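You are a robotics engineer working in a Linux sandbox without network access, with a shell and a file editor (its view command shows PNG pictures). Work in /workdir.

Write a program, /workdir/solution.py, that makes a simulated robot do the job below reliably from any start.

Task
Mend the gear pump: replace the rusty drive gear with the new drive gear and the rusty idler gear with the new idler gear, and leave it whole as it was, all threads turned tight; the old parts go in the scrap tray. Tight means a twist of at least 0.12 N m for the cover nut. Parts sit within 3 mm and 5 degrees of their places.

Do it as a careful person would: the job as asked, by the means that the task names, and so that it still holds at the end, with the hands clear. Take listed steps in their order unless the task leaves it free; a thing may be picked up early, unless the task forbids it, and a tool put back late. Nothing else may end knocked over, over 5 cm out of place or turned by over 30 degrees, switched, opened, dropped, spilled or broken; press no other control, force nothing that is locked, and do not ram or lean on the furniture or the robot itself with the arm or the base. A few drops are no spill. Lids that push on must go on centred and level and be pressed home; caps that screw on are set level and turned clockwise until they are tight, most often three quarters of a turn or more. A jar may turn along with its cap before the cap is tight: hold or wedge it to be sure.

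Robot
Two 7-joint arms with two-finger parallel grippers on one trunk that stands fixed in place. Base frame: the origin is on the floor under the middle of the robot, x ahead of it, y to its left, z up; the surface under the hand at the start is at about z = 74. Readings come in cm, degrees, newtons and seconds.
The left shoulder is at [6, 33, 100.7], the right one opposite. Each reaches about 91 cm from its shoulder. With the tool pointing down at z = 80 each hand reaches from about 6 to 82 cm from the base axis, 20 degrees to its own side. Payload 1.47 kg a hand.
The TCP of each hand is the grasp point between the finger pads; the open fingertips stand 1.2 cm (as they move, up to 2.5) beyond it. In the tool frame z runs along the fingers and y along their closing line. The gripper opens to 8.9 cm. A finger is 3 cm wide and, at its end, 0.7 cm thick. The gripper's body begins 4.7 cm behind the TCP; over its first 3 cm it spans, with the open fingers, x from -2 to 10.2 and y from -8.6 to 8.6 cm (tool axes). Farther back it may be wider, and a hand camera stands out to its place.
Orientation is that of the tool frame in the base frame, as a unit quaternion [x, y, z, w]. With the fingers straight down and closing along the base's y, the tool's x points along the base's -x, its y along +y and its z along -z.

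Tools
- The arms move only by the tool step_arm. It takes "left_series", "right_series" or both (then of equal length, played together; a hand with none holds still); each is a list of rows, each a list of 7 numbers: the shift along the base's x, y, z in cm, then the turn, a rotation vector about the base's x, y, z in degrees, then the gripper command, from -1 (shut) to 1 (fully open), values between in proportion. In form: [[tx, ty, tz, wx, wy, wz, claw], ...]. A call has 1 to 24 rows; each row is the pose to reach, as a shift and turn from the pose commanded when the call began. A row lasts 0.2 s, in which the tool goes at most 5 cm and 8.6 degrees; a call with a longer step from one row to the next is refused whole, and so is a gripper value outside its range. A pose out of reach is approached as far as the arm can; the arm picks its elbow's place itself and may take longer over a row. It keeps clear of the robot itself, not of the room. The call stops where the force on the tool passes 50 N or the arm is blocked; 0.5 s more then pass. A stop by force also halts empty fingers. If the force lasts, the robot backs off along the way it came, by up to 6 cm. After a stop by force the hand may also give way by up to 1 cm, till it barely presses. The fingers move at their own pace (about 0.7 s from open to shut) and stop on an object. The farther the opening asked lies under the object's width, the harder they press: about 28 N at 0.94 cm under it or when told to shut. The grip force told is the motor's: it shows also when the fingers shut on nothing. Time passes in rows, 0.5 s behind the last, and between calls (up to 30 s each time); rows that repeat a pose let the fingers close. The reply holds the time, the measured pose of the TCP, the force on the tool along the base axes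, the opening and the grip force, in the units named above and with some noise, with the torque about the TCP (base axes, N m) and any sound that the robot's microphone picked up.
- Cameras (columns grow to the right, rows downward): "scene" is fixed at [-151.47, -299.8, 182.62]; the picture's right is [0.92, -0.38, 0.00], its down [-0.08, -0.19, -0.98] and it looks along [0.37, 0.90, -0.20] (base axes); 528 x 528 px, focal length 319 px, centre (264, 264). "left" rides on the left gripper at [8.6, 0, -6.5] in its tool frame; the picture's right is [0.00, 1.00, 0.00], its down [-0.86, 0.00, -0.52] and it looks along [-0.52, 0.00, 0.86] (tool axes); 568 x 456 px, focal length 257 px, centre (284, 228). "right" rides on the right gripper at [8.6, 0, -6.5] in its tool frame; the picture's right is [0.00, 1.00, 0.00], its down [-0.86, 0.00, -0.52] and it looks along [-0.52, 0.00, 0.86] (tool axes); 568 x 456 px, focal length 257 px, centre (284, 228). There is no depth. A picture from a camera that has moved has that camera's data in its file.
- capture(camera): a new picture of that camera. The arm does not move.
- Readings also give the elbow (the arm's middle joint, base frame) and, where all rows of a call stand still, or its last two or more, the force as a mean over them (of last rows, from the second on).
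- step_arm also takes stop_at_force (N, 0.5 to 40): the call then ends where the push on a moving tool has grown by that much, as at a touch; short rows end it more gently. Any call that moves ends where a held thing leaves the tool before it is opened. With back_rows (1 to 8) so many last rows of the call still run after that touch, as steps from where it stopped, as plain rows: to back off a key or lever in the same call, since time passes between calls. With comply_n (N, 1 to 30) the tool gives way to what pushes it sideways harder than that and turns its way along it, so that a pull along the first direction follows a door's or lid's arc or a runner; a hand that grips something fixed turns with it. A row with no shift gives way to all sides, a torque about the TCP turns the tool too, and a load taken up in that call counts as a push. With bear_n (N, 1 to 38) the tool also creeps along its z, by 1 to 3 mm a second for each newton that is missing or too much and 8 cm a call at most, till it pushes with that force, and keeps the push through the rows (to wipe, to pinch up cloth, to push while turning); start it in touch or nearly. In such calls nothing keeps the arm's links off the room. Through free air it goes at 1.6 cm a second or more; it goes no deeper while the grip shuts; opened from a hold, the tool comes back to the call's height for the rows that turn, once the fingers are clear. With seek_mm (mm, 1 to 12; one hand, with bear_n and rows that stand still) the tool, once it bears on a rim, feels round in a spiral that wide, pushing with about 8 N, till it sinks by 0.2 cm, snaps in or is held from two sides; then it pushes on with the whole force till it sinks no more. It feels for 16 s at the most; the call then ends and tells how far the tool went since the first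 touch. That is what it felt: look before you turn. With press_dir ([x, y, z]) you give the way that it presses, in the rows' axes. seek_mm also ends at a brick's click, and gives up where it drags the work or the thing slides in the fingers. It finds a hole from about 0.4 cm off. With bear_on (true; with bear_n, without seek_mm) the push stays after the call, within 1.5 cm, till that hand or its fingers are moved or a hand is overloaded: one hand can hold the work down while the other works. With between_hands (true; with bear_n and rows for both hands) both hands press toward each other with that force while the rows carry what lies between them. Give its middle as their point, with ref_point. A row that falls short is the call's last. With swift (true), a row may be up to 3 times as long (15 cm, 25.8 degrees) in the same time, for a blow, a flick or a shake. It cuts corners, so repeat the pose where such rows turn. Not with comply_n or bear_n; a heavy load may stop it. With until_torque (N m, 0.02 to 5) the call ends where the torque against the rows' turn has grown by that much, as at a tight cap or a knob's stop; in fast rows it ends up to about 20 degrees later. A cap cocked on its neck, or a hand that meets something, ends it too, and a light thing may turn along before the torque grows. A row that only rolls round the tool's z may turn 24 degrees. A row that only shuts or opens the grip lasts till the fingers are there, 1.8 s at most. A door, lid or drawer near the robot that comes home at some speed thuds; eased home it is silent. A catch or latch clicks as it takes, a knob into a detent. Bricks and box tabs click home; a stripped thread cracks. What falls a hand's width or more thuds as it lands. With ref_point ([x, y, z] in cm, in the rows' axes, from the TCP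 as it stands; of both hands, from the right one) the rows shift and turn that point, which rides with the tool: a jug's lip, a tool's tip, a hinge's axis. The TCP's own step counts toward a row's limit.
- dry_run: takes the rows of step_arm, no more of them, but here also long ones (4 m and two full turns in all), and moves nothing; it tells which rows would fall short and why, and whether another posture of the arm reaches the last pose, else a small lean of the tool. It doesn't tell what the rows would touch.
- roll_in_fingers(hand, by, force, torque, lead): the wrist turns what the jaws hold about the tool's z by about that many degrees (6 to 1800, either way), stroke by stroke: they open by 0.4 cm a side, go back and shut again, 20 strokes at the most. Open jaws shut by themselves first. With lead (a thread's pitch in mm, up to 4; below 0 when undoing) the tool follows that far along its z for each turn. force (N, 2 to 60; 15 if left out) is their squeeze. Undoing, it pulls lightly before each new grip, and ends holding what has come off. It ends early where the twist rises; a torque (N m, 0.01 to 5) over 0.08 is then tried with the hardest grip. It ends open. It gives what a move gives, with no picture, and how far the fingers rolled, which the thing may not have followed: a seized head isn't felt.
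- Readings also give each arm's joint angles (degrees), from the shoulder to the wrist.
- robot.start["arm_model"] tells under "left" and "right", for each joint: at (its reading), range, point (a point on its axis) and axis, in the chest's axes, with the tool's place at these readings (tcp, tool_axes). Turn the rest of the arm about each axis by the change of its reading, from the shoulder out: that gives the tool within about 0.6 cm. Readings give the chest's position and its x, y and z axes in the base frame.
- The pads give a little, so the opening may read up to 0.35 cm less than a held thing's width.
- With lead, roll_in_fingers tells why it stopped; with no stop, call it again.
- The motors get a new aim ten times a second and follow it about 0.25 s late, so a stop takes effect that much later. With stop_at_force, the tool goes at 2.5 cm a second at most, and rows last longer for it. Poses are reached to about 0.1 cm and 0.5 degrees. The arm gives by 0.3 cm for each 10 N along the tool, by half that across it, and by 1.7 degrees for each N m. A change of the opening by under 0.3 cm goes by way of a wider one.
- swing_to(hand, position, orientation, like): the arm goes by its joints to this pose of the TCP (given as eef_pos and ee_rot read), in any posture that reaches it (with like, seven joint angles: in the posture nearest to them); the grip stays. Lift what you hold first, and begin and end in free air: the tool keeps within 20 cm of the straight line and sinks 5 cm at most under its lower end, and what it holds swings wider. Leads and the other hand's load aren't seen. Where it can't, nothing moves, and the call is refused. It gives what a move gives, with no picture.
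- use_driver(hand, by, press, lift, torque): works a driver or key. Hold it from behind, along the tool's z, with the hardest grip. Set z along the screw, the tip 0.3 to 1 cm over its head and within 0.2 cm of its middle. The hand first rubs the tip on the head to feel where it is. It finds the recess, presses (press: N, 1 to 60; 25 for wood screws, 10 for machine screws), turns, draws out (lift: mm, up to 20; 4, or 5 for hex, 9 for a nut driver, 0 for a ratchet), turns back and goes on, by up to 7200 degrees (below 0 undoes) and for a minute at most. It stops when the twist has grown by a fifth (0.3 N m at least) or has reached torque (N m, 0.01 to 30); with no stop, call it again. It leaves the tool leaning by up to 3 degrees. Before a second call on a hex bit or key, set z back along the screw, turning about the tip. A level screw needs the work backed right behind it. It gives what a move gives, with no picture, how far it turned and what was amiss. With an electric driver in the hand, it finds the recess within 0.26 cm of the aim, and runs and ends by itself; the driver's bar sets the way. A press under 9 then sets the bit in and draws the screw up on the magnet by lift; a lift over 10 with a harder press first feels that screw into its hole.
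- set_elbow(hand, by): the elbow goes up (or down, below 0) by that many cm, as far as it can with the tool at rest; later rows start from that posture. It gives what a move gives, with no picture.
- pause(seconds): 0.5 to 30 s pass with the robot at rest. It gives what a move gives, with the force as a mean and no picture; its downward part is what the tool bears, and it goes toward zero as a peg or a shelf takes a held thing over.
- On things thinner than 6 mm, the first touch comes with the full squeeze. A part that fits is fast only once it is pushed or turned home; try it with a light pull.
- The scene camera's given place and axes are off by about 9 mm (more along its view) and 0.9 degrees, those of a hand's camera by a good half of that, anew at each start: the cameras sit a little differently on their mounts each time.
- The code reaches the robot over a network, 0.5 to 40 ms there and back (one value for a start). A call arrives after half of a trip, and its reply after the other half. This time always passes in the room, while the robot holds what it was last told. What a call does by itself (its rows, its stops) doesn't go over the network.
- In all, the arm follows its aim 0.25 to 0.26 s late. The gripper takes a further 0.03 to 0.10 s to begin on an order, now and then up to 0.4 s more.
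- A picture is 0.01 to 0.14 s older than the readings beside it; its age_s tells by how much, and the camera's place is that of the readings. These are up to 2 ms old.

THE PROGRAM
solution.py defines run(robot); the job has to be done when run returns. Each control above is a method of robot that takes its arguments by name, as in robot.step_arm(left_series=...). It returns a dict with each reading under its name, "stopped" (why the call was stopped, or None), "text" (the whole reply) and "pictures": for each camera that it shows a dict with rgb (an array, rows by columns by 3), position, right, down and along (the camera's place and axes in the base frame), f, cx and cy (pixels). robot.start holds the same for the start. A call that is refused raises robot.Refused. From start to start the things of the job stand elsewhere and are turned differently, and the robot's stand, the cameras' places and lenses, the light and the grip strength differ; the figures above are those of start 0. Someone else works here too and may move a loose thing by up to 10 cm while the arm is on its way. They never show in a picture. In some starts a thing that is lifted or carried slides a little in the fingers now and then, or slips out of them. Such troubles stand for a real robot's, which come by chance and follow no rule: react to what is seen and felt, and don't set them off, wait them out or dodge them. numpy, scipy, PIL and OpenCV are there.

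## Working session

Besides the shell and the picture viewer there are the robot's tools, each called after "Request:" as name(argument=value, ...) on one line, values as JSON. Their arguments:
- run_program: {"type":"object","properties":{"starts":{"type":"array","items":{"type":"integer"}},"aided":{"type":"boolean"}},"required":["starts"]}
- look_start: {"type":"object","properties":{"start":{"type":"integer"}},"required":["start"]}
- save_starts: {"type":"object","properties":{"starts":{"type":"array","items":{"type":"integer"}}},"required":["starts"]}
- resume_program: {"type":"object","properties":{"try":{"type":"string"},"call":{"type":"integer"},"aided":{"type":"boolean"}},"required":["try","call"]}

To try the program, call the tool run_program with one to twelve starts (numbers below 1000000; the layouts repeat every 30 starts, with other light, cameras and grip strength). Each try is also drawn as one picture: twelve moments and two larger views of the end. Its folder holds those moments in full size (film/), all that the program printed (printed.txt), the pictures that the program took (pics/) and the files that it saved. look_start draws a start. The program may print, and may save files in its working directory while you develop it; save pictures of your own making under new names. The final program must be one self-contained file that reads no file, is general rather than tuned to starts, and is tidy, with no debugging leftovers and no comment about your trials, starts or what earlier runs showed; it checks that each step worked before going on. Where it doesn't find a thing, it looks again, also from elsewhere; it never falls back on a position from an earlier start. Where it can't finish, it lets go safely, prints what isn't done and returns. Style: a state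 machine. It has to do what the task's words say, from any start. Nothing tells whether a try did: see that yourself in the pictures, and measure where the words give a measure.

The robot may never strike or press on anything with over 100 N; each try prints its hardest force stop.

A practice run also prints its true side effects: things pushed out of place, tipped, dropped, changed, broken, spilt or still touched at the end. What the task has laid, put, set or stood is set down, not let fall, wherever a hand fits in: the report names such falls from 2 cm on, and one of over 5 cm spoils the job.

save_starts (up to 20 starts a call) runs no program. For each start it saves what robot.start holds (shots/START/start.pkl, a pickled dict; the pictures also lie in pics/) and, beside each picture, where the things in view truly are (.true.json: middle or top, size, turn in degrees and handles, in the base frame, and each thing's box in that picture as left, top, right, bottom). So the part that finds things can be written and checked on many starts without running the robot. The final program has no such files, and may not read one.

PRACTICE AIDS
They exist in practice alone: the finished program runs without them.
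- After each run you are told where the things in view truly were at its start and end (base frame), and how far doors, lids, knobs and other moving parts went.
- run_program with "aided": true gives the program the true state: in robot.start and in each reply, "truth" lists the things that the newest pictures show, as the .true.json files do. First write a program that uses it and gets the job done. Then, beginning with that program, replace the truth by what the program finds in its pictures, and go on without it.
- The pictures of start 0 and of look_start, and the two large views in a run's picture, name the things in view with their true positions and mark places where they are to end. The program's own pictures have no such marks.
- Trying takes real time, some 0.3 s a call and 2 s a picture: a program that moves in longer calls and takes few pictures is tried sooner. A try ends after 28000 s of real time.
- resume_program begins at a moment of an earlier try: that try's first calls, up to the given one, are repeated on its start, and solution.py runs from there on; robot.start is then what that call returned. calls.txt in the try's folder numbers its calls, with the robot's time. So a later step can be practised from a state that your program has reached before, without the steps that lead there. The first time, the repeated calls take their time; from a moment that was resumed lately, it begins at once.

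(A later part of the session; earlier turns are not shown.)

```bash
cd /workdir/dev; cat p4_hand.py p5_scene.py
```

```text
# ------------------------------------------------------------------- motion

DOWN = np.diag([-1.0, 1.0, -1.0])
FULL_OPENING = 8.9
ARM_LENGTH, WRIST_BACK, WRIST_ASIDE = 64.8, 24.7, 7.6
TWIST_LIMIT = 150.0
ROW_SHIFT, ROW_TURN, ROW_ROLL = 4.5, 8.0, 23.0


class Trouble(Exception):
    """A step did not work out; the state machine looks again and decides what to do."""


def leaning(toward, angle):
    """The rotation vector that points the fingers so many degrees toward a level direction."""
    return np.cross(unit([toward[0], toward[1], 0.0]), Z) * angle


def backed(tool, distance):
    return shifted(tool, -distance * tool[:3, 2])


def lifted(p, height):
    return shifted(p, Z * height)


def shares(count):
    """The ends of so many equal steps from 0 to 1."""
    count = max(1, int(np.ceil(count - 1e-6)))
    return np.arange(1, count + 1) / count


def difference(goal, p):
    """The shift and turn that take a pose to a goal."""
    return np.r_[goal[:3, 3] - p[:3, 3], rotvec(goal @ inv(p))]


def nearest_on_way(poses, tool):
    way = [nudged(a, difference(b, a) * f) for a, b in zip(poses, poses[1:]) for f in (0, *shares(20))]
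    return min(way, key=lambda p: np.linalg.norm(difference(tool, p) * (1, 1, 1, 0.1, 0.1, 0.1)))


@lru_cache(maxsize=None)
def hand_points(opening):
    """Points all over the fingers, the gripper's body, its camera and the wrist, in the tool's frame."""
    mix = shares(4)[:, None, None, None]
    fingers = [(block[:, None] * mix + block[None] * (1 - mix)).reshape(-1, 3) for block in finger_blocks(opening)]
    span = 6.3 + 0.26 * opening
    body = np.mgrid[-2:2:3j, -span:span:11j, -7.7:-4.7:2j].reshape(3, -1).T
    camera = np.mgrid[3:10.4:6j, -2.6:2.6:4j, -10:-4.7:3j].reshape(3, -1).T
    plug = np.mgrid[-5.6:-3:2j, -1.9:1.9:3j, -11.5:-7.8:2j].reshape(3, -1).T
    wrist = np.array([(x, y, z) for x, y in circle(4.8, corners=16) for z in np.arange(-9, -27, -2.5)])
    points = np.vstack([*fingers, body, camera, plug, wrist])
    return points[np.unique(np.round(points / 0.45), axis=0, return_index=True)[1]]


class Hand:
    """One arm with its gripper and camera.

    Its twist is the roll of the tool from the middle of the wrist's range, where the camera
    points away from the shoulder.
    """

    def __init__(self, robot, side, readings):
        self.robot, self.side, self.readings = robot, side, readings
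        self.sign = 1 if side == "left" else -1
        self.shoulder = np.array([6.0, 33.0 * self.sign, 0.0]) + readings["chest position"]
        self.mount = Mount()
        self.aim, self.asked, self.settled = self.tool, self.opening, True
        self.part, self.grip, self.parked = None, None, False

    def read(self, name):
        return np.array(self.readings[f"{self.side}_{name}"], float)

    @property
    def tool(self):
        return pose(self.read("eef_pos"), Rotation.from_quat(self.read("ee_rot")).as_matrix())

    @property
    def opening(self):
        return float(self.read("opening"))

    @property
    def force(self):
        """The force on the tool, as a mean where the last call gave one."""
        return self.read("mean force" if f"{self.side}_mean force" in self.readings else "contact_force")

    def note(self, reply):
        self.readings.update(reply)

    def check_load(self):
        if self.part and self.opening < self.grip.width - 0.6:
            part, self.part = self.part, None
            part.pose, part.where = self.tool @ part.pose, "lost"
            raise Trouble(f"the {part.name} slipped out of the fingers")

    def rest(self):
        if not self.settled:
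            self.note(self.robot.pause(seconds=0.5))
            self.settled = True
            self.check_load()

    def look(self):
        self.rest()
        return View(self.robot.capture(camera=self.side)["pictures"][self.side], self.mount, self.opening)

    def shape(self, opening):
        """Points on the hand and on what it holds, in the tool's frame."""
        if self.part:
            return np.vstack([hand_points(self.grip.width), apply(self.part.pose, self.part.model.corners)])
        return hand_points(round(opening, 1))

    def posed(self, place, twist, lean=(0, 0, 0)):
        """The tool at a place with a twist, leaning from straight down by a level rotation vector."""
        return pose(place, rot(lean) @ rot(Z * (heading(place - self.shoulder) + 180 + twist)) @ DOWN)

    def twist_and_lean(self, tool):
        lean = swing(-Z, tool[:3, 2])
        yaw = heading((lean.T @ tool[:3, :3] @ DOWN)[:, 0])
        return wrap(yaw - 180 - heading(tool[:3, 3] - self.shoulder)), rotvec(lean)

    def spare_reach(self, tool):
        """How much farther the arm could stretch at this pose."""
        axis, out = tool[:3, 2], tool[:3, 3] - WRIST_BACK * tool[:3, 2] - self.shoulder
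        return ARM_LENGTH - np.linalg.norm(out - WRIST_ASIDE * unit(out - (out @ axis) * axis))

    def strain(self, *tools):
        """How awkward it is to go from here to these poses; infinite if they are out of reach."""
        twist, lean = self.twist_and_lean(tools[0])
        spare = min(self.spare_reach(tool) for tool in tools)
        if abs(twist) > TWIST_LIMIT or spare < 0.5 or np.linalg.norm(lean) > 66:
            return np.inf
        turn = abs(twist - self.twist_and_lean(self.aim)[0])
        return turn / 300 + (twist / 200) ** 2 + np.linalg.norm(lean) / 60 + 0.4 * max(0, 4 - spare)

    def path(self, *stations):
        """Poses a row apart along straight lines between stations, with the wrist within its range."""
        poses = []
        for start, goal in zip(stations, stations[1:]):
            (twist, lean0), (twist1, lean1) = self.twist_and_lean(start), self.twist_and_lean(goal)
            turn, shift = twist1 - twist, goal[:3, 3] - start[:3, 3]
            if np.linalg.norm(rotvec(goal @ inv(start))) < 20:
                turn = wrap(turn)

            def at(share, rolled):
                return self.posed(start[:3, 3] + shift * share, twist + rolled, lean0 + (lean1 - lean0) * share)

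            for count in range(len(shares(np.linalg.norm(shift) / ROW_SHIFT)), 99):
                gliding = np.clip(turn, -4.0 * count, 4.0 * count)
                leg = [at(f, gliding * f) for f in (0, *shares(count))]
                if all(np.linalg.norm(rotvec(b @ inv(a))) < ROW_TURN for a, b in zip(leg, leg[1:])):
                    break
            roll, middle = turn - gliding, count // 2
            rolling = [spun(leg[middle], -roll * f) for f in shares(abs(roll) / ROW_ROLL) if roll]
            poses += leg[1:middle + 1] + rolling + [spun(p, -roll) for p in leg[middle + 1:]]
        return poses

    def rows(self, poses, openings=None):
        rows, turn = [], np.zeros(3)
        for p, opening in zip(poses, openings or [self.asked] * len(poses)):
            short = rotvec(p @ inv(self.aim))
            turn = min(short, short - 360 * unit(short), key=lambda t: np.linalg.norm(t - turn))
            claw = np.clip(2 * opening / FULL_OPENING - 1, -1, 1)
            rows.append([float(v) for v in (*(p[:3, 3] - self.aim[:3, 3]), *turn, claw)])
        return rows

    def miss(self, goal):
        return np.linalg.norm(goal[:3, 3] - self.tool[:3, 3]), np.linalg.norm(rotvec(goal @ inv(self.tool)))

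    def send(self, poses, openings=None, **options):
        """Play up to 24 poses as rows; returns why the call was stopped, or None."""
        reply = self.robot.step_arm(**{f"{self.side}_series": self.rows(poses, openings)}, **options)
        self.note(reply)
        self.asked = openings[-1] if openings else self.asked
        off, askew = self.miss(poses[-1])
        astray = reply["stopped"] or off > 0.7 or askew > 3
        if not astray:
            self.aim = poses[-1]
        elif "row's line" in (reply["stopped"] or ""):
            self.aim = nearest_on_way([self.aim, *poses], self.tool)
        else:
            self.aim = self.tool
        self.settled = len(poses) > 2 and all(np.allclose(p, poses[-1]) for p in poses[-3:]) and not astray
        self.parked = False
        self.check_load()
        return reply["stopped"]

    def can_follow(self, poses):
        sparse = poses[::-1][::1 + len(poses) // 24][::-1]
        return "every row is in reach" in self.robot.dry_run(**{f"{self.side}_series": self.rows(sparse)})

    def move(self, *stations, opening=None, settle=False):
        """Go along straight lines through free air."""
        self.asked = self.asked if opening is None else opening
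        poses = self.path(self.aim, *stations) + [stations[-1]] * (2 * settle)
        while poses:
            batch, poses = poses[:24], poses[24:]
            stopped = self.send(batch)
            off, askew = self.miss(batch[-1])
            if stopped or off > 0.9 or askew > 4:
                raise Trouble(f"the {self.side} hand fell {off:.1f} cm and {askew:.0f} degrees short ({stopped})")

    def creep(self, goal, stages, back=Z):
        """Close in on a pose by stages, each of which makes up for most of what the last one missed."""
        allowance = difference(self.aim, self.tool) * (np.linalg.norm(difference(goal, self.tool)[:3]) < 1.5)
        for distance in stages:
            station = shifted(goal, back * distance)
            self.move(nudged(station, allowance))
            allowance += 0.8 * difference(station, self.tool)

    def untangle(self, goal):
        """Go to a pose high in free air by the joints, into the plain elbow-up posture."""
        like = [-self.sign * heading(goal[:3, 3] - self.shoulder), 15, 0, 100, 0, 70,
                self.sign * self.twist_and_lean(goal)[0]]
        try:
            self.note(self.robot.swing_to(hand=self.side, position=goal[:3, 3].tolist(), like=[float(j) for j in like],
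                                          orientation=Rotation.from_matrix(goal[:3, :3]).as_quat().tolist()))
        except self.robot.Refused:
            return self.move(goal)
        self.aim = goal if self.miss(goal)[0] < 0.7 else self.tool
        self.settled = self.parked = False

    def feel(self, goal, force, pace=0.3):
        """Go slowly to a pose, pace cm a row; returns whether something was touched on the way."""
        step = difference(goal, self.aim)
        count = max(np.linalg.norm(step[:3]) / pace, np.linalg.norm(step[3:]) / ROW_TURN)
        poses = [nudged(self.aim, step * f) for f in shares(count)]
        return any(self.send(poses[k:k + 24], stop_at_force=force) for k in range(0, len(poses), 24))

    def set_fingers(self, opening):
        self.send([self.aim] * 2, [opening] * 2)

    def take(self, part, grip, lying):
        """Shut the fingers on a part that lies at a pose."""
        self.set_fingers(0.0)
        if abs(self.opening - grip.width) > 0.35:
            found = self.opening
            self.set_fingers(grip.clear)
            raise Trouble(f"the fingers shut to {found:.1f} cm on the {part.name}, not to {grip.width:.1f}")
        held = inv(self.tool) @ lying
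        held[:3, 3] -= Y * apply(held, grip.pinch)[1]
        self.part, self.grip, part.pose, part.where = part, grip, held, "hand"

    def release(self, where):
        part, self.part = self.part, None
        part.pose, part.where = self.tool @ part.pose, where
        self.set_fingers(self.grip.clear)

# ---------------------------------------------------------------- the scene

CRUISE_Z = 13.5
Grip = namedtuple("Grip", "tool pinch width clear cost mounts")


def make_grip(height, yaw, lean, width, depth, clear, cost=0.0, mounts=True):
    """A grip in a part's frame: the fingertips reach by depth past a point on the part's axis."""
    tool = backed(pose(Z * height, rot(Z * yaw) @ rot(Y * lean) @ DOWN), fingertip(width) - depth)
    return Grip(tool, Z * height, width, clear, cost, mounts)


@lru_cache(maxsize=None)
def grips(kind):
    """The ways to hold a part. Those that don't let it be mounted call for a hand-over."""
    if kind == "nut":
        return [make_grip(0.35, yaw, 0, NUT_FLATS, 0, 3.0) for yaw in range(0, 360, 60)]
    if kind in ("plate", "cover"):
        return [make_grip(0.17, yaw, 0, FLANGE_W, 0, 7.2) for yaw in (90, 270)]
    floor = TEETH_H / 2 + (0.5 if kind == "drive" else 0.3)
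    by_top = [make_grip(floor + np.abs(compass(lean)) @ (0.8, 1.2, 0), yaw, lean, 2 * SHAFT_R, 0.8, 3.0, abs(lean) / 20)
              for yaw in range(0, 360, 15) for lean in range(-45, 46, 15)]
    across = [make_grip(height, yaw, side * lean, width, depth, width + 1.6, cost + abs(lean - 90) / 40, False)
              for height, width, depth, cost in ((-0.4, 4.0, 1.2, 6.0), (-2.8, 2 * SHAFT_R, 0.9, 7.5))
              for yaw in range(15, 360, 30) for lean in (70, 80, 90, 100) for side in (1, -1)]
    return by_top + across


class Part:
    """A loose part. Its pose is in the base frame, or in the tool's frame while a hand holds it.

    It is in one of these: pump, stud (a nut not yet tight), bench, tray, hand or lost.
    """

    def __init__(self, name, kind, seat, fitted=True):
        self.name, self.kind, self.model, self.seat = name, kind, MODELS[kind], seat
        self.pose, self.where = (seat, "pump") if fitted else (None, "lost")
        self.is_gear = kind in GEAR_TOP


class Scene:
    """What is known of the bench and the things on it."""
    NEAR = 2.0

    def __init__(self):
        self.level = 74.0
        self.pump, self.fixtures, self.parts, self.bare = None, {}, [], None

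    def set_pump(self, pump):
        """Lay out the parts of the closed pump, and the two new gears that are yet to be found."""
        self.pump, self.level = pump, pump[2, 3]
        self.nuts = [Part("cover nut", "nut", pump @ pose((0, y, LID_Z))) for y in (STUD_Y, -STUD_Y)]
        self.cover = Part("pump cover", "cover", pump @ pose(Z * (DECK_Z + PLATE_H)))
        self.plate = Part("wear plate", "plate", pump @ pose(Z * DECK_Z))
        seats = {"drive": pump @ pose((0, BORE_Y, DECK_Z - TEETH_H / 2)),
                 "idler": pump @ pose((0, -BORE_Y, DECK_Z - TEETH_H / 2), rot(Z * 15))}
        self.rusty = [Part(f"rusty {kind} gear", kind, seat) for kind, seat in seats.items()]
        self.new = [Part(f"new {kind} gear", kind, seat, fitted=False) for kind, seat in seats.items()]
        self.parts = [*self.nuts, self.cover, self.plate, *self.rusty, *self.new]

    def things(self, without=None):
        """The model and pose of all that stands on the bench."""
        return ([(MODELS["body"], self.pump)] * (self.pump is not None)
                + [(MODELS[name], where) for name, where in self.fixtures.items()]
                + [(p.model, p.pose) for p in self.parts if p is not without and p.where not in ("hand", "lost")])

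    def gaps(self, shape, tools):
        """How near a shape comes to the bench and to each thing, over some poses of the tool."""
        points = np.vstack([apply(tool, shape) for tool in tools])
        return np.array([min(points[:, 2].min() - self.level, self.NEAR)]
                        + [model.gap(apply(inv(where), points), self.NEAR) for model, where in self.things()])

    def crowding(self, shape, tools):
        """A cost for coming near things; infinite for touching one."""
        gaps = self.gaps(shape, tools)
        return np.inf if gaps.min() < 0.08 else (0.5 / (gaps + 0.25) - 0.5 / (self.NEAR + 0.25)).sum()

    def rise_to_cruise(self, shape, tool):
        """How far the tool has to go up to be over all that stands on the bench, but for the leaflet."""
        return max(0.0, self.level + CRUISE_Z - apply(tool, shape)[:, 2].min())

    def free_places(self, part, shoulder):
        """Upright poses for a part on bare bench within easy reach, each with a cost."""
        grid = bench_grid(self.level)[::4, ::4][self.bare[::4, ::4] > 3]
        rim = np.pad(hull(part.model.corners[:, :2]), ((0, 0), (0, 1)))
        places = []
        for spot in grid:
            reach = flat_distance(spot, shoulder)
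            if not 30 < reach < 62 or flat_distance(spot, self.pump[:3, 3]) > 32:
                continue
            for yaw in range(0, 360, 45 if part.kind in ("plate", "cover") else 360):
                place = resting(part.model, rot(Z * yaw), spot)
                points = apply(place, rim)
                cells = np.rint((points[:, :2] - (BENCH_X[0], BENCH_Y[0])) / 0.5).astype(int)
                room = self.bare[tuple(cells.clip(0, np.array(self.bare.shape) - 1).T)].min()
                for other in self.parts:
                    if other.where == "bench":
                        room = min(room, other.model.gap(apply(inv(other.pose), points), 9) - 2 * other.is_gear)
                if room > 2.5:
                    places.append((flat_distance(spot, self.pump[:3, 3]) / 8 - min(room, 6) + max(0, reach - 55) / 4, place))
        return sorted(places, key=lambda p: p[0])

    def tray_places(self, gear):
        """Poses for the held gear lying on the tray's floor, each with a cost."""
        tray, places = self.fixtures["tray"], []
        scrap = [p for p in self.parts if p.where == "tray"]
        for yaw, lean in ((yaw, lean) for yaw in range(0, 360, 30) for lean in (0, 30, 48, 58)):
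            turn = tray[:3, :3] @ rot(Z * yaw) @ rot(Y * -lean) @ DOWN @ gear.pose[:3, :3]
            if not 45 < angle_between(turn[:, 2], Z) < 135:
                continue
            for spot in apply(tray, [(x, y, TRAY_FLOOR) for x in (-2, 0, 2) for y in (-4.5, -2, 2, 4.5)]):
                place = resting(gear.model, turn, spot)
                fallen = np.vstack([apply(p, gear.model.corners)
                                    for p in (place, pose(place[:3, 3], swing(turn[:, 2], turn[:, 2] * (1, 1, 0)) @ turn))])
                room = ((6.1, 8.6) - np.abs(apply(inv(tray), fallen)[:, :2]).max(0)).min()
                room = min([room] + [p.model.gap(apply(inv(p.pose), fallen), 4) - 0.7 for p in scrap])
                if room > 0.5:
                    off_side = abs(apply(inv(tray), spot)[1])
                    places.append((1 / room + (62 - lean) / 30 - (0 if scrap else off_side / 3), place))
        return places
```

```bash
cd /workdir/dev; cat p6_job.py
```

```text
# -------------------------------------------------------- the state machine

class Repair:
    """Each state is a method that does one step, checks it and returns the next state."""
    SEEN = 0.35
    PATIENCE = 8

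    def __init__(self, robot):
        self.robot, self.scene = robot, Scene()
        readings = dict(robot.start)
        self.hands = self.left, self.right = [Hand(robot, side, readings) for side in ("left", "right")]
        self.views = [View(readings["pictures"][hand.side], hand.mount, hand.opening) for hand in self.hands]
        self.jobs, self.troubles = None, 0

    def run(self, state):
        while state:
            try:
                state = state()
            except Exception as trouble:
                print(f"In {state.__name__}: {trouble}")
                self.troubles += 1
                state = self.recover if self.troubles <= self.PATIENCE else None if state == self.give_up else self.give_up

    @property
    def part(self):
        return self.jobs[0][0]

    @property
    def holder(self):
        return next((hand for hand in self.hands if hand.part), None)

    def other(self, hand):
        return self.right if hand is self.left else self.left

    # -- getting about

    def go(self, hand, goal, opening=FULL_OPENING, then=()):
        """Travel to a pose by the lowest clear way; returns whether there is one."""
        scene, shape = self.scene, hand.shape(opening)
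        needed = scene.gaps(shape, [hand.aim, goal]).clip(None, 1.8) - 0.2
        near = flat_distance(hand.aim[:3, 3], goal[:3, 3]) < 3 and np.linalg.norm(rotvec(goal @ inv(hand.aim))) < 10
        routes = [[]] if near else []
        for extra, pull in ((0, 0), (4, 0), (2, 6), (9, 3), (7, 12), (16, 16)):
            tops = [lifted(p, scene.rise_to_cruise(shape, p)) for p in (hand.aim, goal)]
            overs = [shifted(p, Z * extra + pull * unit((hand.shoulder - p[:3, 3]) * (1, 1, 0))) for p in tops]
            routes.append([tops[0], *overs, tops[1]])
        for route in routes:
            stations = [hand.aim, *route, goal]
            stations = [b for a, b in zip(stations, stations[1:]) if not np.allclose(a, b)] or [goal]
            poses = hand.path(hand.aim, *stations)
            if (scene.gaps(shape, poses) >= needed).all() and hand.can_follow(poses + hand.path(goal, *then)):
                hand.move(*stations, opening=None if hand.part else opening)
                return True
        return False

    def approach(self, options, opening=FULL_OPENING):
        """Take the cheapest of some (cost, hand, hover pose, final pose, note) that can be reached.

        The hand ends at the hover pose, and the option is returned without its cost.
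        """
        options = sorted((o for o in options if np.isfinite(o[0])), key=lambda o: o[0])
        for fresh in (False, True):
            for hand in dict.fromkeys(o[1] for o in options):
                self.park(self.other(hand))
                if fresh:
                    self.park(hand, afresh=True)
                for _, _, hover, final, note in [o for o in options if o[1] is hand][:6]:
                    if self.go(hand, hover, opening, then=[final]):
                        return hand, hover, final, note
        raise Trouble("no hand has a clear way there")

    def park(self, hand, afresh=False):
        """Take a hand out of the other's way, and sort out its posture if that has gone askew."""
        goal = hand.posed(np.array([42.0, 48.0 * hand.sign, self.scene.level + 31]), 0)
        high = hand.aim[2, 3] > goal[2, 3]
        if not hand.parked and not (afresh and high) and not self.go(hand, goal):
            hand.move(lifted(hand.aim, max(0.0, goal[2, 3] - hand.aim[2, 3])))
            afresh = True
        if afresh or abs(hand.read("joint angles")[2]) > 45:
            hand.untangle(goal)
        hand.parked = True

    def withdraw(self, hand):
        """Go straight up, away from whatever the fingers have been at."""
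        rise = self.scene.rise_to_cruise(hand.shape(hand.asked), hand.aim)
        hand.move(lifted(hand.aim, min(rise, 7.0)))

    def nearest_hand(self, spot):
        return min(self.hands, key=lambda h: flat_distance(spot, h.shoulder) - 12 * (h is self.left) + 5 * h.parked)

    # -- looking

    def peer(self, hand, target, distance, count):
        """Pictures of a point from different sides."""
        views, shape = [], hand.shape(FULL_OPENING)
        tools = [backed(hand.posed(target, twist, leaning(target - hand.shoulder, lean)), distance)
                 for twist in range(-135, 136, 30) for lean in (0, 15, 30)]
        costs = [self.scene.crowding(shape, [tool]) for tool in tools]
        for _ in range(count):
            sides = [view.camera[:3, 3] - target for view in views]
            apart = [min([40] + [angle_between((t @ CAMERA)[:3, 3] - target, side) for side in sides]) for t in tools]
            self.approach([(cost + hand.strain(t) - a / 5, hand, t, t, None) for cost, t, a in zip(costs, tools, apart)])
            views.append(hand.look())
        return views

    def overview(self, hand, x, y):
        """A picture from high over a point of the bench, looking away from the robot."""
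        tool = hand.posed(np.array([x, y, self.scene.level + 28]), -140 * hand.sign)
        self.approach([(0, hand, tool, tool, None)])
        return hand.look()

    def sweep(self):
        """Pictures of the whole bench, from places that differ from one try to the next."""
        shift = 4.0 * (self.troubles % 3)
        return [self.overview(hand, x + shift, y * hand.sign) for hand in self.hands for x, y in ((44, 25), (44, 0), (30, 8))]

    def refit(self, view, part, slack, held=False):
        """The part's pose in a new picture, near where it was, and the agreement."""
        others = [] if held else self.scene.things(without=part)
        frame = view.tool if held else np.eye(4)
        period = 30 if part.is_gear else 60 if part.kind == "nut" else 6
        starts = [frame @ spun(part.pose, period * k / 6) for k in range(-3, 3)]
        plane = view.tool[:3, (0, 2)].T if held else (X, Y)
        starts = [part.pose] + [inv(frame) @ p for p in search(part.model, [view], starts, 0.9, 0.1, 1.5, others, plane)[:2]]
        found = [fit(part.model, [view], p, slack, (3, 2, 2, 1.5), others, held) for p in starts]
        return max(found, key=lambda f: f[1] + 0.02 * (f is found[0]))

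    def sight(self, hand, part, slack=LEVEL):
        """Check in a new picture that a part is where it is thought to be, and note just how it lies."""
        place, score = self.refit(hand.look(), part, slack)
        if score < self.SEEN:
            part.where = "lost"
            raise Trouble(f"the {part.name} is not where it was")
        part.pose = place

    def sight_load(self, hand):
        """Check how the held part lies in the fingers; returns the picture."""
        view, part = hand.look(), hand.part
        place, score = self.refit(view, part, IN_HAND, held=True)
        if score >= self.SEEN:
            part.pose = place
        return view

    def examine(self, spot, wanted):
        """Look closely at a spot on the bench; returns whether one of the wanted parts is there."""
        scene = self.scene
        views = self.peer(self.nearest_hand(spot), spot + Z * 4, 11, 3)
        self.views += views
        if wanted[0].is_gear:
            kind, place, score = find_gear(views, spot, 2.5, scene.things())
        else:
            kind, (place, score) = wanted[0].kind, find_flat_part(wanted[0].kind, views, spot, 2.5, scene.things())
        for part in wanted:
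            if part.kind == kind and score >= self.SEEN:
                part.pose, part.where = place, "bench"
                return True
        return False

    # -- states: finding things

    def find_pump(self):
        scene = self.scene
        found = [f for view in self.views for f in find_pump(view, scene.level)]
        for hand in self.hands:
            self.park(hand, afresh=True)
        if max([0] + [score for _, score in found]) < 0.62 or self.troubles:
            self.views = self.sweep()
            found = [f for view in self.views for f in find_pump(view, scene.level)]
        if not found:
            raise Trouble("the pump is not to be seen")
        scene.set_pump(max(found, key=lambda f: f[1])[0])
        return self.calibrate

    def calibrate(self):
        """Work out how each camera sits, and where exactly the pump stands."""
        scene = self.scene
        for hand in (self.right, self.left):
            x, y, _ = middle = scene.pump[:3, 3]
            wide = self.overview(hand, x - 6, y + 16 * hand.sign)
            views = self.peer(hand, middle + Z * 7, 12, 4) + [wide]
            pump, score = calibrate(views, scene.pump)
            if score < 0.5:
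                raise Trouble(f"the {hand.side} camera's pictures don't agree with the pump")
            hand.mount.known = True
            scene.set_pump(pump)
            self.views = [wide] + self.views + views[:-1]
        return self.survey

    def survey(self):
        """Find the tray, the rack, the leaflet, the free bench and the new gears."""
        scene = self.scene
        if self.troubles:
            self.views = self.sweep() + self.views
        for name, offset in (("tray", -5 * Y), ("rack", -5 * Y), ("leaflet", 22 * X)):
            scene.fixtures[name], score = find_fixture(name, self.views[:4], scene.pump[:3, 3] + offset, 36)
            if name == "tray" and score < 0.25:
                raise Trouble("the scrap tray is not to be seen")
        scene.bare = bare_bench(self.views, scene.level)
        for gear in scene.new:
            gear.where = "lost"
        spots = strangers(self.views, scene.things(), scene.level)[:6]
        for spot in sorted(spots[:2], key=lambda s: self.nearest_hand(s).parked) + spots[2:]:
            wanted = [gear for gear in scene.new if gear.where == "lost"]
            if wanted and all(flat_distance(spot, g.pose[:3, 3]) > 4 for g in scene.new if g not in wanted):
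                self.examine(spot, wanted)
        if any(gear.where == "lost" for gear in scene.new):
            raise Trouble("a new gear is not to be seen")
        for name in ("tray", "rack"):
            scene.fixtures[name], _ = fit(MODELS[name], self.views, scene.fixtures[name], LEVEL, (3, 2, 2))
        self.jobs = ([(part, "bench") for part in (*scene.nuts, scene.cover, scene.plate)]
                     + [(gear, "tray") for gear in scene.rusty]
                     + [(part, "pump") for part in (*scene.new, scene.plate, scene.cover, *scene.nuts)])
        return self.choose

    def hunt(self):
        """Find a part that has been moved or dropped: first round its last place, then all over the bench."""
        scene, part = self.scene, self.part
        last = np.r_[part.pose[:2, 3], scene.level]
        for wide in (False, True):
            views = self.sweep() if wide else self.peer(self.nearest_hand(last), last + Z * 3, 20, 3)
            spots = strangers(views, scene.things(), scene.level)[:5]
            if any(self.examine(spot, [part]) for spot in sorted(spots, key=lambda s: flat_distance(s, last))[:3]):
                return self.choose
        raise Trouble(f"the {part.name} is not to be seen")

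    # -- states: the work

    def choose(self):
        """Decide the next step from where the part in question is, and where it has to go."""
        while self.jobs and self.part.where == self.jobs[0][1]:
            self.jobs.pop(0)
            self.troubles = 0
        if not self.jobs:
            return self.finish
        part, goal = self.jobs[0]
        if part.where == "lost":
            return self.hunt
        if part.kind == "nut" and part.where in ("pump", "stud"):
            return self.tighten if goal == "pump" else self.unscrew
        if part.where != "hand":
            return self.pick_up
        if goal != "pump":
            return self.scrap if goal == "tray" else self.set_aside
        return self.mount if self.holder.grip.mounts else self.hand_over

    def reach_for(self, part, hands, bias=lambda hand, tool: 0.0):
        """Bring the best hand over a part; returns the hand and its grip."""
        options = []
        for hand in hands:
            for grip in grips(part.kind):
                tool = part.pose @ grip.tool
                hover = lifted(tool, 5.5)
                cost = grip.cost + hand.strain(tool, hover) + 2.5 * (hand is self.right) + bias(hand, tool)
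                if np.isfinite(cost):
                    cost += self.scene.crowding(hand_points(grip.clear), [tool, lifted(tool, 2.5), hover])
                    options.append((cost, hand, hover, tool, grip))
        hand, _, _, grip = self.approach(options)
        return hand, grip

    def close_in(self, hand, tool, opening):
        """Go down to a grip from over it, ready to stop at a touch."""
        hand.set_fingers(opening)
        if hand.feel(lifted(tool, 0.6), 6, pace=0.5):
            raise Trouble("the fingers met something on their way down")
        hand.creep(tool, stages=(0.3, 0.0))

    def pick_up(self):
        part, fitted = self.part, self.part.where == "pump"
        for _ in range(3):
            planned = part.pose
            hand, grip = self.reach_for(part, self.hands)
            if not fitted:
                self.sight(hand, part)
            if np.linalg.norm((part.pose - planned)[:3, 3]) < 0.5:
                break
        self.close_in(hand, part.pose @ grip.tool, grip.clear)
        hand.take(part, grip, part.pose)
        if hand.feel(lifted(hand.aim, 5.0 if fitted else 1.0), 15, pace=0.5):
            raise Trouble(f"the {part.name} does not lift")
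        return self.choose

    def put_down(self, hand, place, where):
        """Lower the held part from right over a place until it rests there, and let go."""
        part = hand.part
        tool = place @ inv(part.pose)
        hand.move(lifted(tool, 1.2))
        if not hand.feel(lifted(tool, -1.0), 3, pace=0.2) or abs(hand.tool[2, 3] - tool[2, 3]) > 0.8:
            raise Trouble(f"the {part.name} did not come to rest where it should")
        hand.release(where)
        part.pose = lifted(part.pose, place[2, 3] - part.pose[2, 3])
        self.withdraw(hand)

    def carry_over(self, hand, places):
        """Bring the held part over the best of some (cost, pose); returns that pose."""
        shape, options = hand.shape(None), []
        for cost, place in places:
            tool = place @ inv(hand.part.pose)
            hover = lifted(tool, self.scene.rise_to_cruise(shape, tool))
            cost += hand.strain(tool, hover)
            if np.isfinite(cost):
                body = hand_points(hand.grip.clear)
                cost += self.scene.crowding(body, [lifted(tool, h) for h in (0.1, 3, 6)] + [hover])
                options.append((cost, hand, hover, tool, place))
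        return self.approach(options)[3]

    def set_aside(self):
        """Set the held part down on bare bench, within the left hand's reach."""
        scene, hand, part = self.scene, self.holder, self.part
        spins = range(0, 360, 360 if part.kind in ("plate", "cover") else 60)
        places = [(cost, spun(place, a)) for cost, place in scene.free_places(part, self.left.shoulder)
                  if flat_distance(place[:3, 3], hand.shoulder) < 66 for a in spins]
        place = self.carry_over(hand, places[:90])
        self.sight_load(hand)
        self.put_down(hand, place, "bench")
        return self.choose

    def scrap(self):
        """Lay the held gear down in the tray."""
        scene, hand, gear = self.scene, self.holder, self.part
        tray = scene.fixtures["tray"]
        self.carry_over(hand, scene.tray_places(gear))
        view = self.sight_load(hand)
        scene.fixtures["tray"], score = fit(MODELS["tray"], [view], tray, LEVEL, (4, 3, 2, 2))
        self.put_down(hand, self.carry_over(hand, scene.tray_places(gear)), "tray")
        return self.choose

    def mount(self):
        """Fit the held part into or onto the pump."""
        scene, hand, part = self.scene, self.holder, self.part
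        seats = [spun(part.seat, a) for a in range(0, 360, {"plate": 180, "cover": 360}.get(part.kind, 30))]
        if part.kind == "nut":
            seats = [(-hand.twist_and_lean(seat @ inv(part.pose))[0] / 50, seat) for seat in seats]
        else:
            seats = [(0.0, seat) for seat in seats]
        seat = self.carry_over(hand, seats)
        self.sight_load(hand)
        first_touch, rests = FITTING[part.kind]
        tool = seat @ inv(part.pose)
        hand.creep(lifted(tool, first_touch + 0.3), stages=(1.2, 0.6, 0.0))
        for attempt in range(12):
            touched = hand.feel(lifted(hand.aim, tool[2, 3] + rests - 0.5 - hand.aim[2, 3]), 4, pace=0.3)
            height = hand.tool[2, 3] - tool[2, 3]
            if touched and height < rests + 0.25:
                break
            if not touched:
                raise Trouble(f"the {part.name} found no seat")
            if part.is_gear and height < TEETH_H + 0.3:
                seat = spun(seat, 5 * (attempt + 1) * (-1) ** attempt)
                tool = seat @ inv(part.pose)
                hand.creep(lifted(tool, height + 0.25), stages=(0.0,))
            else:
                hand.creep(shifted(tool, Z * (height + 0.3) + 0.18 * compass(137.5 * attempt)), stages=(0.2, 0.0))
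        else:
            raise Trouble(f"the {part.name} does not go home")
        hand.release("stud" if part.kind == "nut" else "pump")
        part.pose = lifted(seat, rests)
        if part.kind != "nut":
            self.withdraw(hand)
            self.sight(hand, part, SEATED)
            if part.kind == "drive":
                scene.new[1].seat = spun(scene.new[1].seat, wrap(heading(part.seat[:3, 0]) - heading(part.pose[:3, 0]), 30))
        return self.choose

    def grip_nut(self, way):
        """Set the left hand's open fingers round a nut on its stud, for turning it up (1) or down (-1)."""
        nut = self.part
        self.withdraw(self.left)
        hand, grip = self.reach_for(nut, [self.left], lambda h, tool: way * h.twist_and_lean(tool)[0] / 20)
        self.sight(hand, nut, SEATED)
        nut.pose = pose(np.r_[nut.seat[:2, 3], max(nut.pose[2, 3], nut.seat[2, 3])], rot(Z * heading(nut.pose[:3, 0])))
        tool = nut.pose @ grip.tool
        self.close_in(hand, tool, grip.clear)
        return hand, grip

    def stroke(self, hand, nut, to_twist, pace=ROW_ROLL, pull=0.0, **options):
        """Turn the gripped nut along its thread until the wrist has this twist; returns why that stopped, or None."""
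        start, angle = hand.aim, to_twist - hand.twist_and_lean(hand.aim)[0]
        rise = max(PITCH * angle / 360, nut.seat[2, 3] - nut.pose[2, 3])
        poses = [lifted(spun(start, -angle * f), rise * f) for f in shares(abs(angle) / pace)]
        poses += [lifted(poses[-1], pull)] * (3 if pull else 0)
        stopped = any(hand.send(poses[k:k + 24], **options) for k in range(0, len(poses), 24))
        turned = hand.twist_and_lean(hand.aim)[0] - to_twist + angle
        nut.pose = lifted(spun(nut.pose, turned), rise * turned / angle)
        return stopped

    def regrip(self, hand, nut, grip, twist, squeeze=0.0):
        """Open, roll by whole faces of the nut to about this twist, and shut again."""
        rise = nut.pose[2, 3] + grip.tool[2, 3] - hand.aim[2, 3]
        angle = 60 * round((twist - hand.twist_and_lean(hand.aim)[0]) / 60)
        poses = [lifted(spun(hand.aim, -angle * f), rise * f) for f in (0, *shares(abs(angle) / ROW_ROLL))]
        hand.send(poses + poses[-1:], [grip.clear] * len(poses) + [squeeze])
        if abs(hand.opening - grip.width) > 0.35:
            raise Trouble("the fingers missed the nut")

    def unscrew(self):
        nut = self.part
        hand, grip = self.grip_nut(1)
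        hand.set_fingers(0.0)
        nut.where = "stud"
        for _ in range(14):
            if self.stroke(hand, nut, TWIST_LIMIT, pull=0.25):
                raise Trouble("the nut does not turn")
            if hand.force[2] > -1.5:
                top = hand.aim
                if not hand.feel(lifted(top, 1.2), 5):
                    hand.take(nut, grip, hand.tool @ inv(grip.tool))
                    return self.choose
                hand.move(top)
            self.regrip(hand, nut, grip, -TWIST_LIMIT)
        raise Trouble("the nut does not come off")

    def tighten(self):
        nut = self.part
        hand, grip = self.grip_nut(-1)
        hand.set_fingers(0.0)
        for _ in range(14):
            slow = nut.pose[2, 3] - nut.seat[2, 3] < 0.25
            if self.stroke(hand, nut, -TWIST_LIMIT, 6 if slow else ROW_ROLL, until_torque=0.15):
                break
            self.regrip(hand, nut, grip, TWIST_LIMIT)
        else:
            raise Trouble("the nut does not get tight")
        hand.set_fingers(grip.clear)
        self.withdraw(hand)
        self.sight(hand, nut, SEATED)
        nut.where = "pump"
        return self.choose

    def hand_over(self):
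        raise Trouble("no hand-over yet")

    # -- states: trouble and the end

    def recover(self):
        """Get the hands clear, then go on from what is known."""
        for hand in self.hands:
            if not hand.parked:
                if not hand.part and hand.opening < 3:
                    hand.set_fingers(3.0)
                self.withdraw(hand)
        if self.jobs is not None:
            return self.choose
        return self.survey if self.left.mount.known else self.find_pump

    def finish(self):
        for hand in self.hands:
            self.park(hand)
        print("The pump is mended.")

    def give_up(self):
        print("Not done: " + "; ".join(f"{part.name} to the {goal}" for part, goal in self.jobs or []))


IN_HAND = (0.5, 0.03, 0.5, 0.5, 10.0, 10.0)
SEATED = (0.05, 0.05, 0.5, 0.3, 0.3, 10.0)
FITTING = {"drive": (2.9, 0.0), "idler": (2.9, 0.0), "plate": (4.6, 0.0), "cover": (3.8, 0.0), "nut": (1.4, 1.0)}


def run(robot):
    repair = Repair(robot)
    repair.run(repair.find_pump)
```

```bash
cd /workdir/dev; cat dbg.py; echo ------; cat x1.py; echo ------; cat fake.py; echo -----; cat tr.py; ls ../runs; ls ../runs/012_start4 | head -50; nproc; free -g
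```

```text
# ---- dev harness
import pickle as _pk, time as _tm, base64 as _b64, zlib as _zl, traceback as _tb, builtins as _bi
np.set_printoptions(suppress=True,precision=2,linewidth=200)
_T0=_tm.time(); _LOG=open('log.txt','w'); _G={'calls':0,'time':0,'pics':0,'truth':None,'job':None}
def log(*a): _LOG.write(f"[{_G['calls']:3d} t{_G['time']:6.1f} r{_tm.time()-_T0:4.0f}] "+' '.join(map(str,a))+'\n'); _LOG.flush()
def print(*a): log('PRINT',*a); _bi.print(f"t{_G['time']}",*a)
def pv(P): return f"{P[:3,3]} {rotvec(P).round(1)}"
class _Proxy:
    def __init__(s,r): s._r=r; s.start=r.start; s.Refused=r.Refused
    def __getattr__(s,n):
        f=getattr(s._r,n)
        def g(**k):
            try: r=f(**k)
            except s.Refused as e:
                log('REFUSED',n,e); raise
            finally: _G['calls']+=1
            if n=='dry_run':
                if 'every row is in reach' not in r: log('   dry',str(r)[:160])
                return r
            _G['time']=r.get('time',_G['time'])
            if n=='capture':
                _G['truth']=r.get('truth'); return r
            side=k.get('hand') or ('left' if 'left_series' in k else 'right' if 'right_series' in k else None)
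            if side:
                o={a:b for a,b in k.items() if 'series' not in a and a not in('hand','like','position','orientation')}
                snd=[f'{a}={b}' for a,b in r.items() if 'sound' in a or 'heard' in a]
                log(f"   {n[:5]} {side[0]} n{len(k.get(side+'_series',[]))}",o or '',np.array(r[side+'_eef_pos']),'F',r.get(side+'_mean force',r[side+'_contact_force']),'T',r[side+'_wrist_torque'],'op',r[side+'_opening'],r[side+'_gripper_force'],'j',np.round(r[side+'_joint angles']).astype(int).tolist(),(r['stopped'] or '').replace('the force on the tool changed by as much as was asked; the commanded pose now','FORCE;')[:150],*snd)
            return r
        return g
def _wrap(cls,name,after):
    f=getattr(cls,name)
    def g(s,*a,**k):
        r=f(s,*a,**k); after(s,r,*a,**k); return r
    g.__name__=name; setattr(cls,name,g)
_look=Hand.look
def _look2(s):
    v=_look(s); _G['pics']+=1; v.n=_G['pics']; j=_G['job']
    pic={'rgb':v.rgb,'f':v.focal,'cx':v.centre[0]+.5,'cy':v.centre[1]+.5,'position':v.reported[:3,3],'right':v.reported[:3,0],'down':v.reported[:3,1],'along':v.reported[:3,2]}
    _pk.dump({'pic':pic,'cam':s.side,'opening':v.opening,'truth':_G['truth'],'mount':s.mount.error,'pump':j.scene.pump,'fixtures':dict(j.scene.fixtures),'level':j.scene.level,'parts':[(p.name,p.kind,p.where,p.pose) for p in j.scene.parts]},open(f"v{v.n:03d}.pkl",'wb'))
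    log('  LOOK',v.n,s.side); return v
Hand.look=_look2
def _truth(name):
    return ' | '.join(f"{t['centre']} y{t['yaw']} t{t['tilt']}" for t in (_G['truth'] or []) if t['name']==name)
def _refit_after(s,r,view,part,slack,held=False):
    P=view.tool@r[0] if held else r[0]; c=(part.model.corners[:,2].min()+part.model.corners[:,2].max())/2
    log('  REFIT',part.name,'held' if held else '','score %.2f'%r[1],'change',(r[0]-part.pose)[:3,3],rotvec(r[0]@inv(part.pose)).round(1),'mid',apply(P,[0,0,c]),'y%.1f t%.1f'%(heading(P[:3,0]),angle_between(P[:3,2],Z)),'TRUE',_truth(part.name))
_wrap(Repair,'refit',_refit_after)
def _wrapf(name,fmt):
    f=globals()[name]
    def g(*a,**k):
        t=_tm.time(); r=f(*a,**k); log('  '+name.upper(),fmt(r,*a),'%.1fs'%(_tm.time()-t)); return r
    globals()[name]=g
_wrapf('calibrate',lambda r,views,p:f"{pv(r[0])} score {r[1]:.2f} mount {pv(views[0].mount.error)}")
_wrapf('find_fixture',lambda r,name,*a:f"{name} {pv(r[0])} {r[1]:.2f}")
_wrapf('strangers',lambda r,*a:[p[:2].tolist() for p in r])
_wrapf('find_gear',lambda r,*a:f"{r[0]} {r[1][:3,3]} axis {r[1][:3,2]} {r[2]:.2f} TRUE {_truth('new '+r[0]+' gear')}")
_wrapf('find_flat_part',lambda r,k,*a:f"{k} {pv(r[0])} {r[1]:.2f}")
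_wrapf('find_pump',lambda r,*a:[(p[:2,3].round(1).tolist(),round(s,2)) for p,s in r])
def _dump(j,name):
    sc=j.scene; ix=lambda p: None if p is None else sc.parts.index(p)
    if j.jobs is None: return
    d={'state':name,'pump':sc.pump,'fixtures':sc.fixtures,'bare':np.minimum(sc.bare*10,255).astype(np.uint8),'parts':[{k:v for k,v in vars(p).items() if k!='model'} for p in sc.parts],'jobs':[(ix(p),g) for p,g in j.jobs],'pics':_G['pics'],'calls':_G['calls'],
       'hands':[{'error':h.mount.error,'aim':h.aim,'asked':h.asked,'part':ix(h.part),'grip':tuple(h.grip) if h.grip else None,'parked':h.parked} for h in j.hands],'readings':{k:v for k,v in j.left.readings.items() if k not in('pictures','truth','text')}}
    open(f"s{_G['calls']:04d}_{name}.b64",'w').write(_b64.b64encode(_zl.compress(_pk.dumps(d))).decode())
def _restore(robot,blob):
    d=_pk.loads(_zl.decompress(_b64.b64decode(blob))); j=Repair.__new__(Repair); j.robot=robot; j.scene=sc=Scene(); j.views=[]; j.troubles=0
    rd=d['readings']; j.hands=j.left,j.right=[Hand(robot,s,rd) for s in('left','right')]
    sc.set_pump(d['pump']); sc.fixtures=d['fixtures']; sc.bare=d['bare']/10
    for p,v in zip(sc.parts,d['parts']): vars(p).update(v)
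    j.jobs=[(sc.parts[i],g) for i,g in d['jobs']]; _G['pics']=d['pics']; _G['calls']=d['calls']
    for h,v in zip(j.hands,d['hands']):
        h.mount.error=v['error']; h.mount.known=True; h.aim=v['aim']; h.asked=v['asked']; h.parked=v['parked']; h.settled=False
        h.part=None if v['part'] is None else sc.parts[v['part']]; h.grip=Grip(*v['grip']) if v['grip'] else None
    return j,d['state']
def _state(name):
    f=getattr(Repair,name)
    def g(s):
        if name!='choose':
            log('STATE',name,s.part.name if s.jobs else ''); _dump(s,name)
            if _tm.time()-_T0>globals().get('LIMIT',1700): log('TIME LIMIT'); return None
            if globals().get('STOP') and STOP(s,name): return None
        try: return f(s)
        except Trouble: raise
        except Exception: log(_tb.format_exc()); raise
    g.__name__=name; setattr(Repair,name,g)
for _n in 'find_pump calibrate survey hunt choose pick_up set_aside scrap mount unscrew tighten hand_over recover inspect finish give_up'.split():
    if hasattr(Repair,_n): _state(_n)
Repair.PATIENCE=3
def run(robot):
    robot=_Proxy(robot)
    if globals().get('BLOB'): j,st=_restore(robot,BLOB)
    else: j,st=Repair(robot),'find_pump'
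    _G['job']=j
    if globals().get('SCRIPT'): return SCRIPT(j)
    j.run(getattr(j,st))
------
def SCRIPT(j):
    L=j.left; sc=j.scene
    found=[f for v in j.views for f in find_pump(v,74)]; sc.set_pump(max(found,key=lambda f:f[1])[0])
    j.park(j.right,afresh=True); j.park(L,afresh=True)
    x,y,_=m=sc.pump[:3,3]; w=j.overview(L,x-6,y+16); views=j.peer(L,m+Z*7,12,4)+[w]
    pump,s=calibrate(views,sc.pump); L.mount.known=True; sc.set_pump(pump); sc.bare=bare_bench(views+j.views,sc.level)
    nut=sc.nuts[1]; j.jobs=[(nut,'bench')]
    hand,grip=j.grip_nut(1); hand.set_fingers(0.0)
    def tw(): return hand.twist_and_lean(hand.tool)[0]
    t0=tw(); log('twist0',t0)
    for k in range(6):
        j.stroke(hand,nut,hand.twist_and_lean(hand.aim)[0]+3,3); log('undo',round(tw()-t0,1))
    j.stroke(hand,nut,t0+200); log('undo',round(tw()-t0,1))
    j.stroke(hand,nut,t0+30); 
    r=j.stroke(hand,nut,t0-25,3,until_torque=0.1); log('tight .1',r,round(tw()-t0,1)); log(hand.readings['text']); hand.rest()
    for k in range(10):
        j.stroke(hand,nut,hand.twist_and_lean(hand.aim)[0]-2,2); log('tight',round(tw()-t0,1))
    j.stroke(hand,nut,t0+200)
    r=j.stroke(hand,nut,t0-40,8,until_torque=0.15); log('tight .15 pace 8',r,round(tw()-t0,1)); log(hand.readings['text'])
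    hand.set_fingers(3.0); j.withdraw(hand)
    j.jobs=[(sc.nuts[0],'bench'),(sc.nuts[0],'pump')]
    j.run(j.choose)
------
"""Kinematic stand-in to smoke-test the planner offline (vision replaced by given poses)."""
import sys,pickle,os,time
os.makedirs('/tmp/fk',exist_ok=True); os.chdir('/tmp/fk')
src=open('/workdir/solution.py').read(); exec(compile(src,'/workdir/solution.py','exec'))
LAY=pickle.load(open('/workdir/dev/layouts.pkl','rb'))
class Fake:
    class Refused(Exception): pass
    def __init__(s,n):
        s.start=pickle.load(open(f'/workdir/shots/{n}/start.pkl','rb')); s.t=0
        s.P={h:pose(s.start[h+'_eef_pos'],Rotation.from_quat(s.start[h+'_ee_rot']).as_matrix()) for h in('left','right')}
        s.op={'left':8.9,'right':8.9}; s.turned=0
    def reply(s,stopped=None,fz=0):
        r={'stopped':stopped,'time':round(s.t,1),'chest position':s.start['chest position']}
        for h,P in s.P.items():
            r.update({h+'_eef_pos':P[:3,3].tolist(),h+'_ee_rot':Rotation.from_matrix(P[:3,:3]).as_quat().tolist(),h+'_opening':s.op[h],h+'_contact_force':[0,0,fz],h+'_wrist_torque':[0,0,0],h+'_gripper_force':0,h+'_joint angles':[0]*7})
        return r
    def pause(s,seconds): s.t+=seconds; return s.reply()
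    def capture(s,camera): r=s.reply(); pic=dict(s.start['pictures'][camera]); C=s.P[camera]@CAMERA; pic.update(position=C[:3,3],right=C[:3,0],down=C[:3,1],along=C[:3,2]); r['pictures']={camera:pic}; return r
    def swing_to(s,hand,position,orientation,like): s.t+=3.5; s.P[hand]=pose(position,Rotation.from_quat(orientation).as_matrix()); return s.reply()
    def dry_run(s,**k):
        (n,rows),=k.items(); h=n[:-7]; H=getattr(_G['job'],h)
        return 'every row is in reach' if all(H.spare_reach(nudged(s.P[h],np.array(r[:6])))>0 for r in rows) else 'short'
    def step_arm(s,stop_at_force=None,until_torque=None,**k):
        (n,rows),=k.items(); h=n[:-7]; P0=s.P[h]; j=_G['job']; H=getattr(j,h); assert len(rows)<=24; fz=0
        for r in rows:
            Q=nudged(P0,np.array(r[:6])); d=rotvec(Q@inv(s.P[h])); a=np.linalg.norm(d); s.t+=0.2
            roll=a>1 and abs(unit(d)@Q[:3,2])>0.9995
            if np.linalg.norm((Q-s.P[h])[:3,3])>5 or a>(24 if roll else 8.6): raise s.Refused(f'step {a} {(Q-s.P[h])[:3,3]}')
            if stop_at_force and H.part and Q[2,3]<s.P[h][2,3]:
                p=H.part; W=Q@p.pose
                if j.jobs[0][1]=='pump' and flat_distance(W[:3,3],p.seat[:3,3])<1: g=W[2,3]-p.seat[2,3]-FITTING[p.kind][1]
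                else: g=apply(W,p.model.corners)[:,2].min()-74-0.4*(j.jobs[0][1]=='tray')
                if g<0: s.P[h]=lifted(Q,-g); s.t+=.5; return s.reply('touch')
            if until_torque and j.part.pose[2,3]-j.part.seat[2,3]<0.02: return s.reply('torque')
            s.P[h]=Q; want=(r[6]+1)/2*8.9
            if want<0.8:
                w={'nut':1.7,'plate':5.6,'cover':5.6}.get(j.part.kind) or (H.grip.width if H.part else 4.0 if s.op[h]>4 else s.op[h] if s.op[h]<1.5 else 1.4)
                want=w
            if abs(want-s.op[h])>0.1: s.t+=0.3
            s.op[h]=want
        s.t+=.5
        if j.jobs and j.part.kind=='nut' and j.part.where=='stud' and j.part.pose[2,3]-j.part.seat[2,3]<0.85: fz=-4
        return s.reply(None,fz)
def truth(n):
    T=LAY[n]; c=T['pump cover']['centre']; pump=pose([c[0],c[1],74]); t=T['scrap tray']
    l=T.get('leaflet',{'centre':[c[0]+21,c[1],0],'yaw':-90}); Rz=rot(Z*(l['yaw']+90))
    fx={'tray':pose([*t['centre'][:2],74],rot(Z*(t['yaw']+90))),'rack':shifted(pump,[7,-26,0]),'leaflet':pose(np.r_[l['centre'][:2],74]-Rz[:,0]*19.3/2,Rz@rot(Y*-63))}
    G={}
    for k in GEAR_TOP:
        g=T[f'new {k} gear']; off=(GEAR_TOP[k]-GEAR_FOOT)/2
        az=AZ.get(n,g['yaw']+90) if g['tilt']>5 else g['yaw']
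        R=rot(Z*az)@rot(Y*g['tilt'])@rot(Z*15); P=pose(np.array(g['centre'])-R[:,2]*off,R)
        G[k]=resting(MODELS[k],R,np.r_[P[:2,3],74])
    if 'leaflet' not in T: fx['leaflet'][0,3]=max(fx['leaflet'][0,3],*[p[0,3]+3 for p in G.values() if abs(p[1,3]-c[1])<24])
    return pump,fx,G
AZ={}
def one(n,az=None):
    global find_pump,calibrate,find_fixture,strangers,find_gear,bare_bench,fit
    if az is not None: AZ[n]=az
    pump,fx,G=truth(n)
    find_pump=lambda v,l:[(pump,.7)]; calibrate=lambda v,p:(pump,.7); find_fixture=lambda name,*a:(fx[name],.5)
    strangers=lambda *a:[np.r_[p[:2,3],74] for p in G.values()]
    def find_gear(v,spot,*a):
        k=min(G,key=lambda k:flat_distance(G[k][:3,3],spot)); return k,G[k],.6
    def bare_bench(v,l):
        g=bench_grid(74); b=(g[...,0]>pump[0,3]-26)&(g[...,0]<pump[0,3]+25)&(g[...,1]<pump[1,3]+32)
        for m,P in _G['job'].scene.things():
            pts=hull(apply(P,m.corners)[:,:2]); b&=cv2.fillConvexPoly(np.zeros(b.shape,np.uint8),np.rint((pts-(20,-55))*2).astype(np.int32)[:,::-1].copy(),1)==0
        return 0.5*ndimage.distance_transform_edt(np.pad(b,1))[1:-1,1:-1]
    fit=lambda m,v,p,*a,**k:(p,.6)
    Repair.refit=lambda s,view,part,slack,held=False:(part.pose,.6)
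    _pk.dump=lambda *a:None
    _G.update(calls=0,time=0,pics=0); t=time.time()
    _bi.print('== layout',n,az); f=Fake(n); run(f); _bi.print('   robot time',round(f.t),'calls',_G['calls'],'pics',_G['pics'],'cpu',round(time.time()-t))
if __name__=='__main__':
    for a in sys.argv[1:]:
        one(*[int(x) for x in a.split(':')])
-----
import pickle,glob,os,json,time,sys
D=os.path.dirname(os.path.abspath(__file__))
exec(open(D+'/tv.py').read())
for f in ['p4_hand.py','p5_scene.py','p6_job.py']: exec(compile(open(D+'/'+f).read(),f,'exec'))
def rv(run,n):
    f=f'/workdir/runs/{run}/v{n:03d}.pkl'; s=pickle.load(open(f,'rb')); m=Mount(); m.error=s['mount']; m.known=True
    v=lv(f,m); v.s=s; return v
def known(v,without=(),hand=True):
    s=v.s; K=[(MODELS['body'],s['pump'])]+[(MODELS[n],P) for n,P in s['fixtures'].items()]
    for n,k,w,P in s['parts']:
        if n in without or w=='lost': continue
        if w=='hand':
            if hand: K.append((MODELS[k],v.tool@P))
        else: K.append((MODELS[k],P))
    return K
def tru(v,name): return [t for t in v.truth or [] if name in t['name']]
def raw(v,at=None,size=200,sc=2.5):
    im=cv2.resize(v.rgb[:,:,::-1],None,fx=sc,fy=sc,interpolation=cv2.INTER_CUBIC)
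    if at is not None: im=cv2.getRectSubPix(im,(int(size*sc),)*2,tuple(map(float,v.project(np.array(at,float))*sc)))
    cv2.putText(im,v.name,(5,18),0,0.6,(0,255,255),2); return im
003_start0
004_start0
005_start0
006_start0
007_start1
007_start10
008_start1
008_start18
008_start23
008_start27
008_start28
008_start37
008_start70
008_start8
009_start27
010_start0
011_start0
012_start4
calls.txt
film
film.png
log.txt
pics
printed.txt
s0057_unscrew.b64
s0084_set_aside.b64
s0092_pick_up.b64
s0102_mount.b64
s0111_tighten.b64
s0142_finish.b64
solution.py
v001.pkl
v002.pkl
v003.pkl
v004.pkl
v005.pkl
v006.pkl
v007.pkl
v008.pkl
v009.pkl
v010.pkl
v011.pkl
v012.pkl
2
               total        used        free      shared  buff/cache   available
Mem:               3           0           3           0           0           3
Swap:              0           0           0
```

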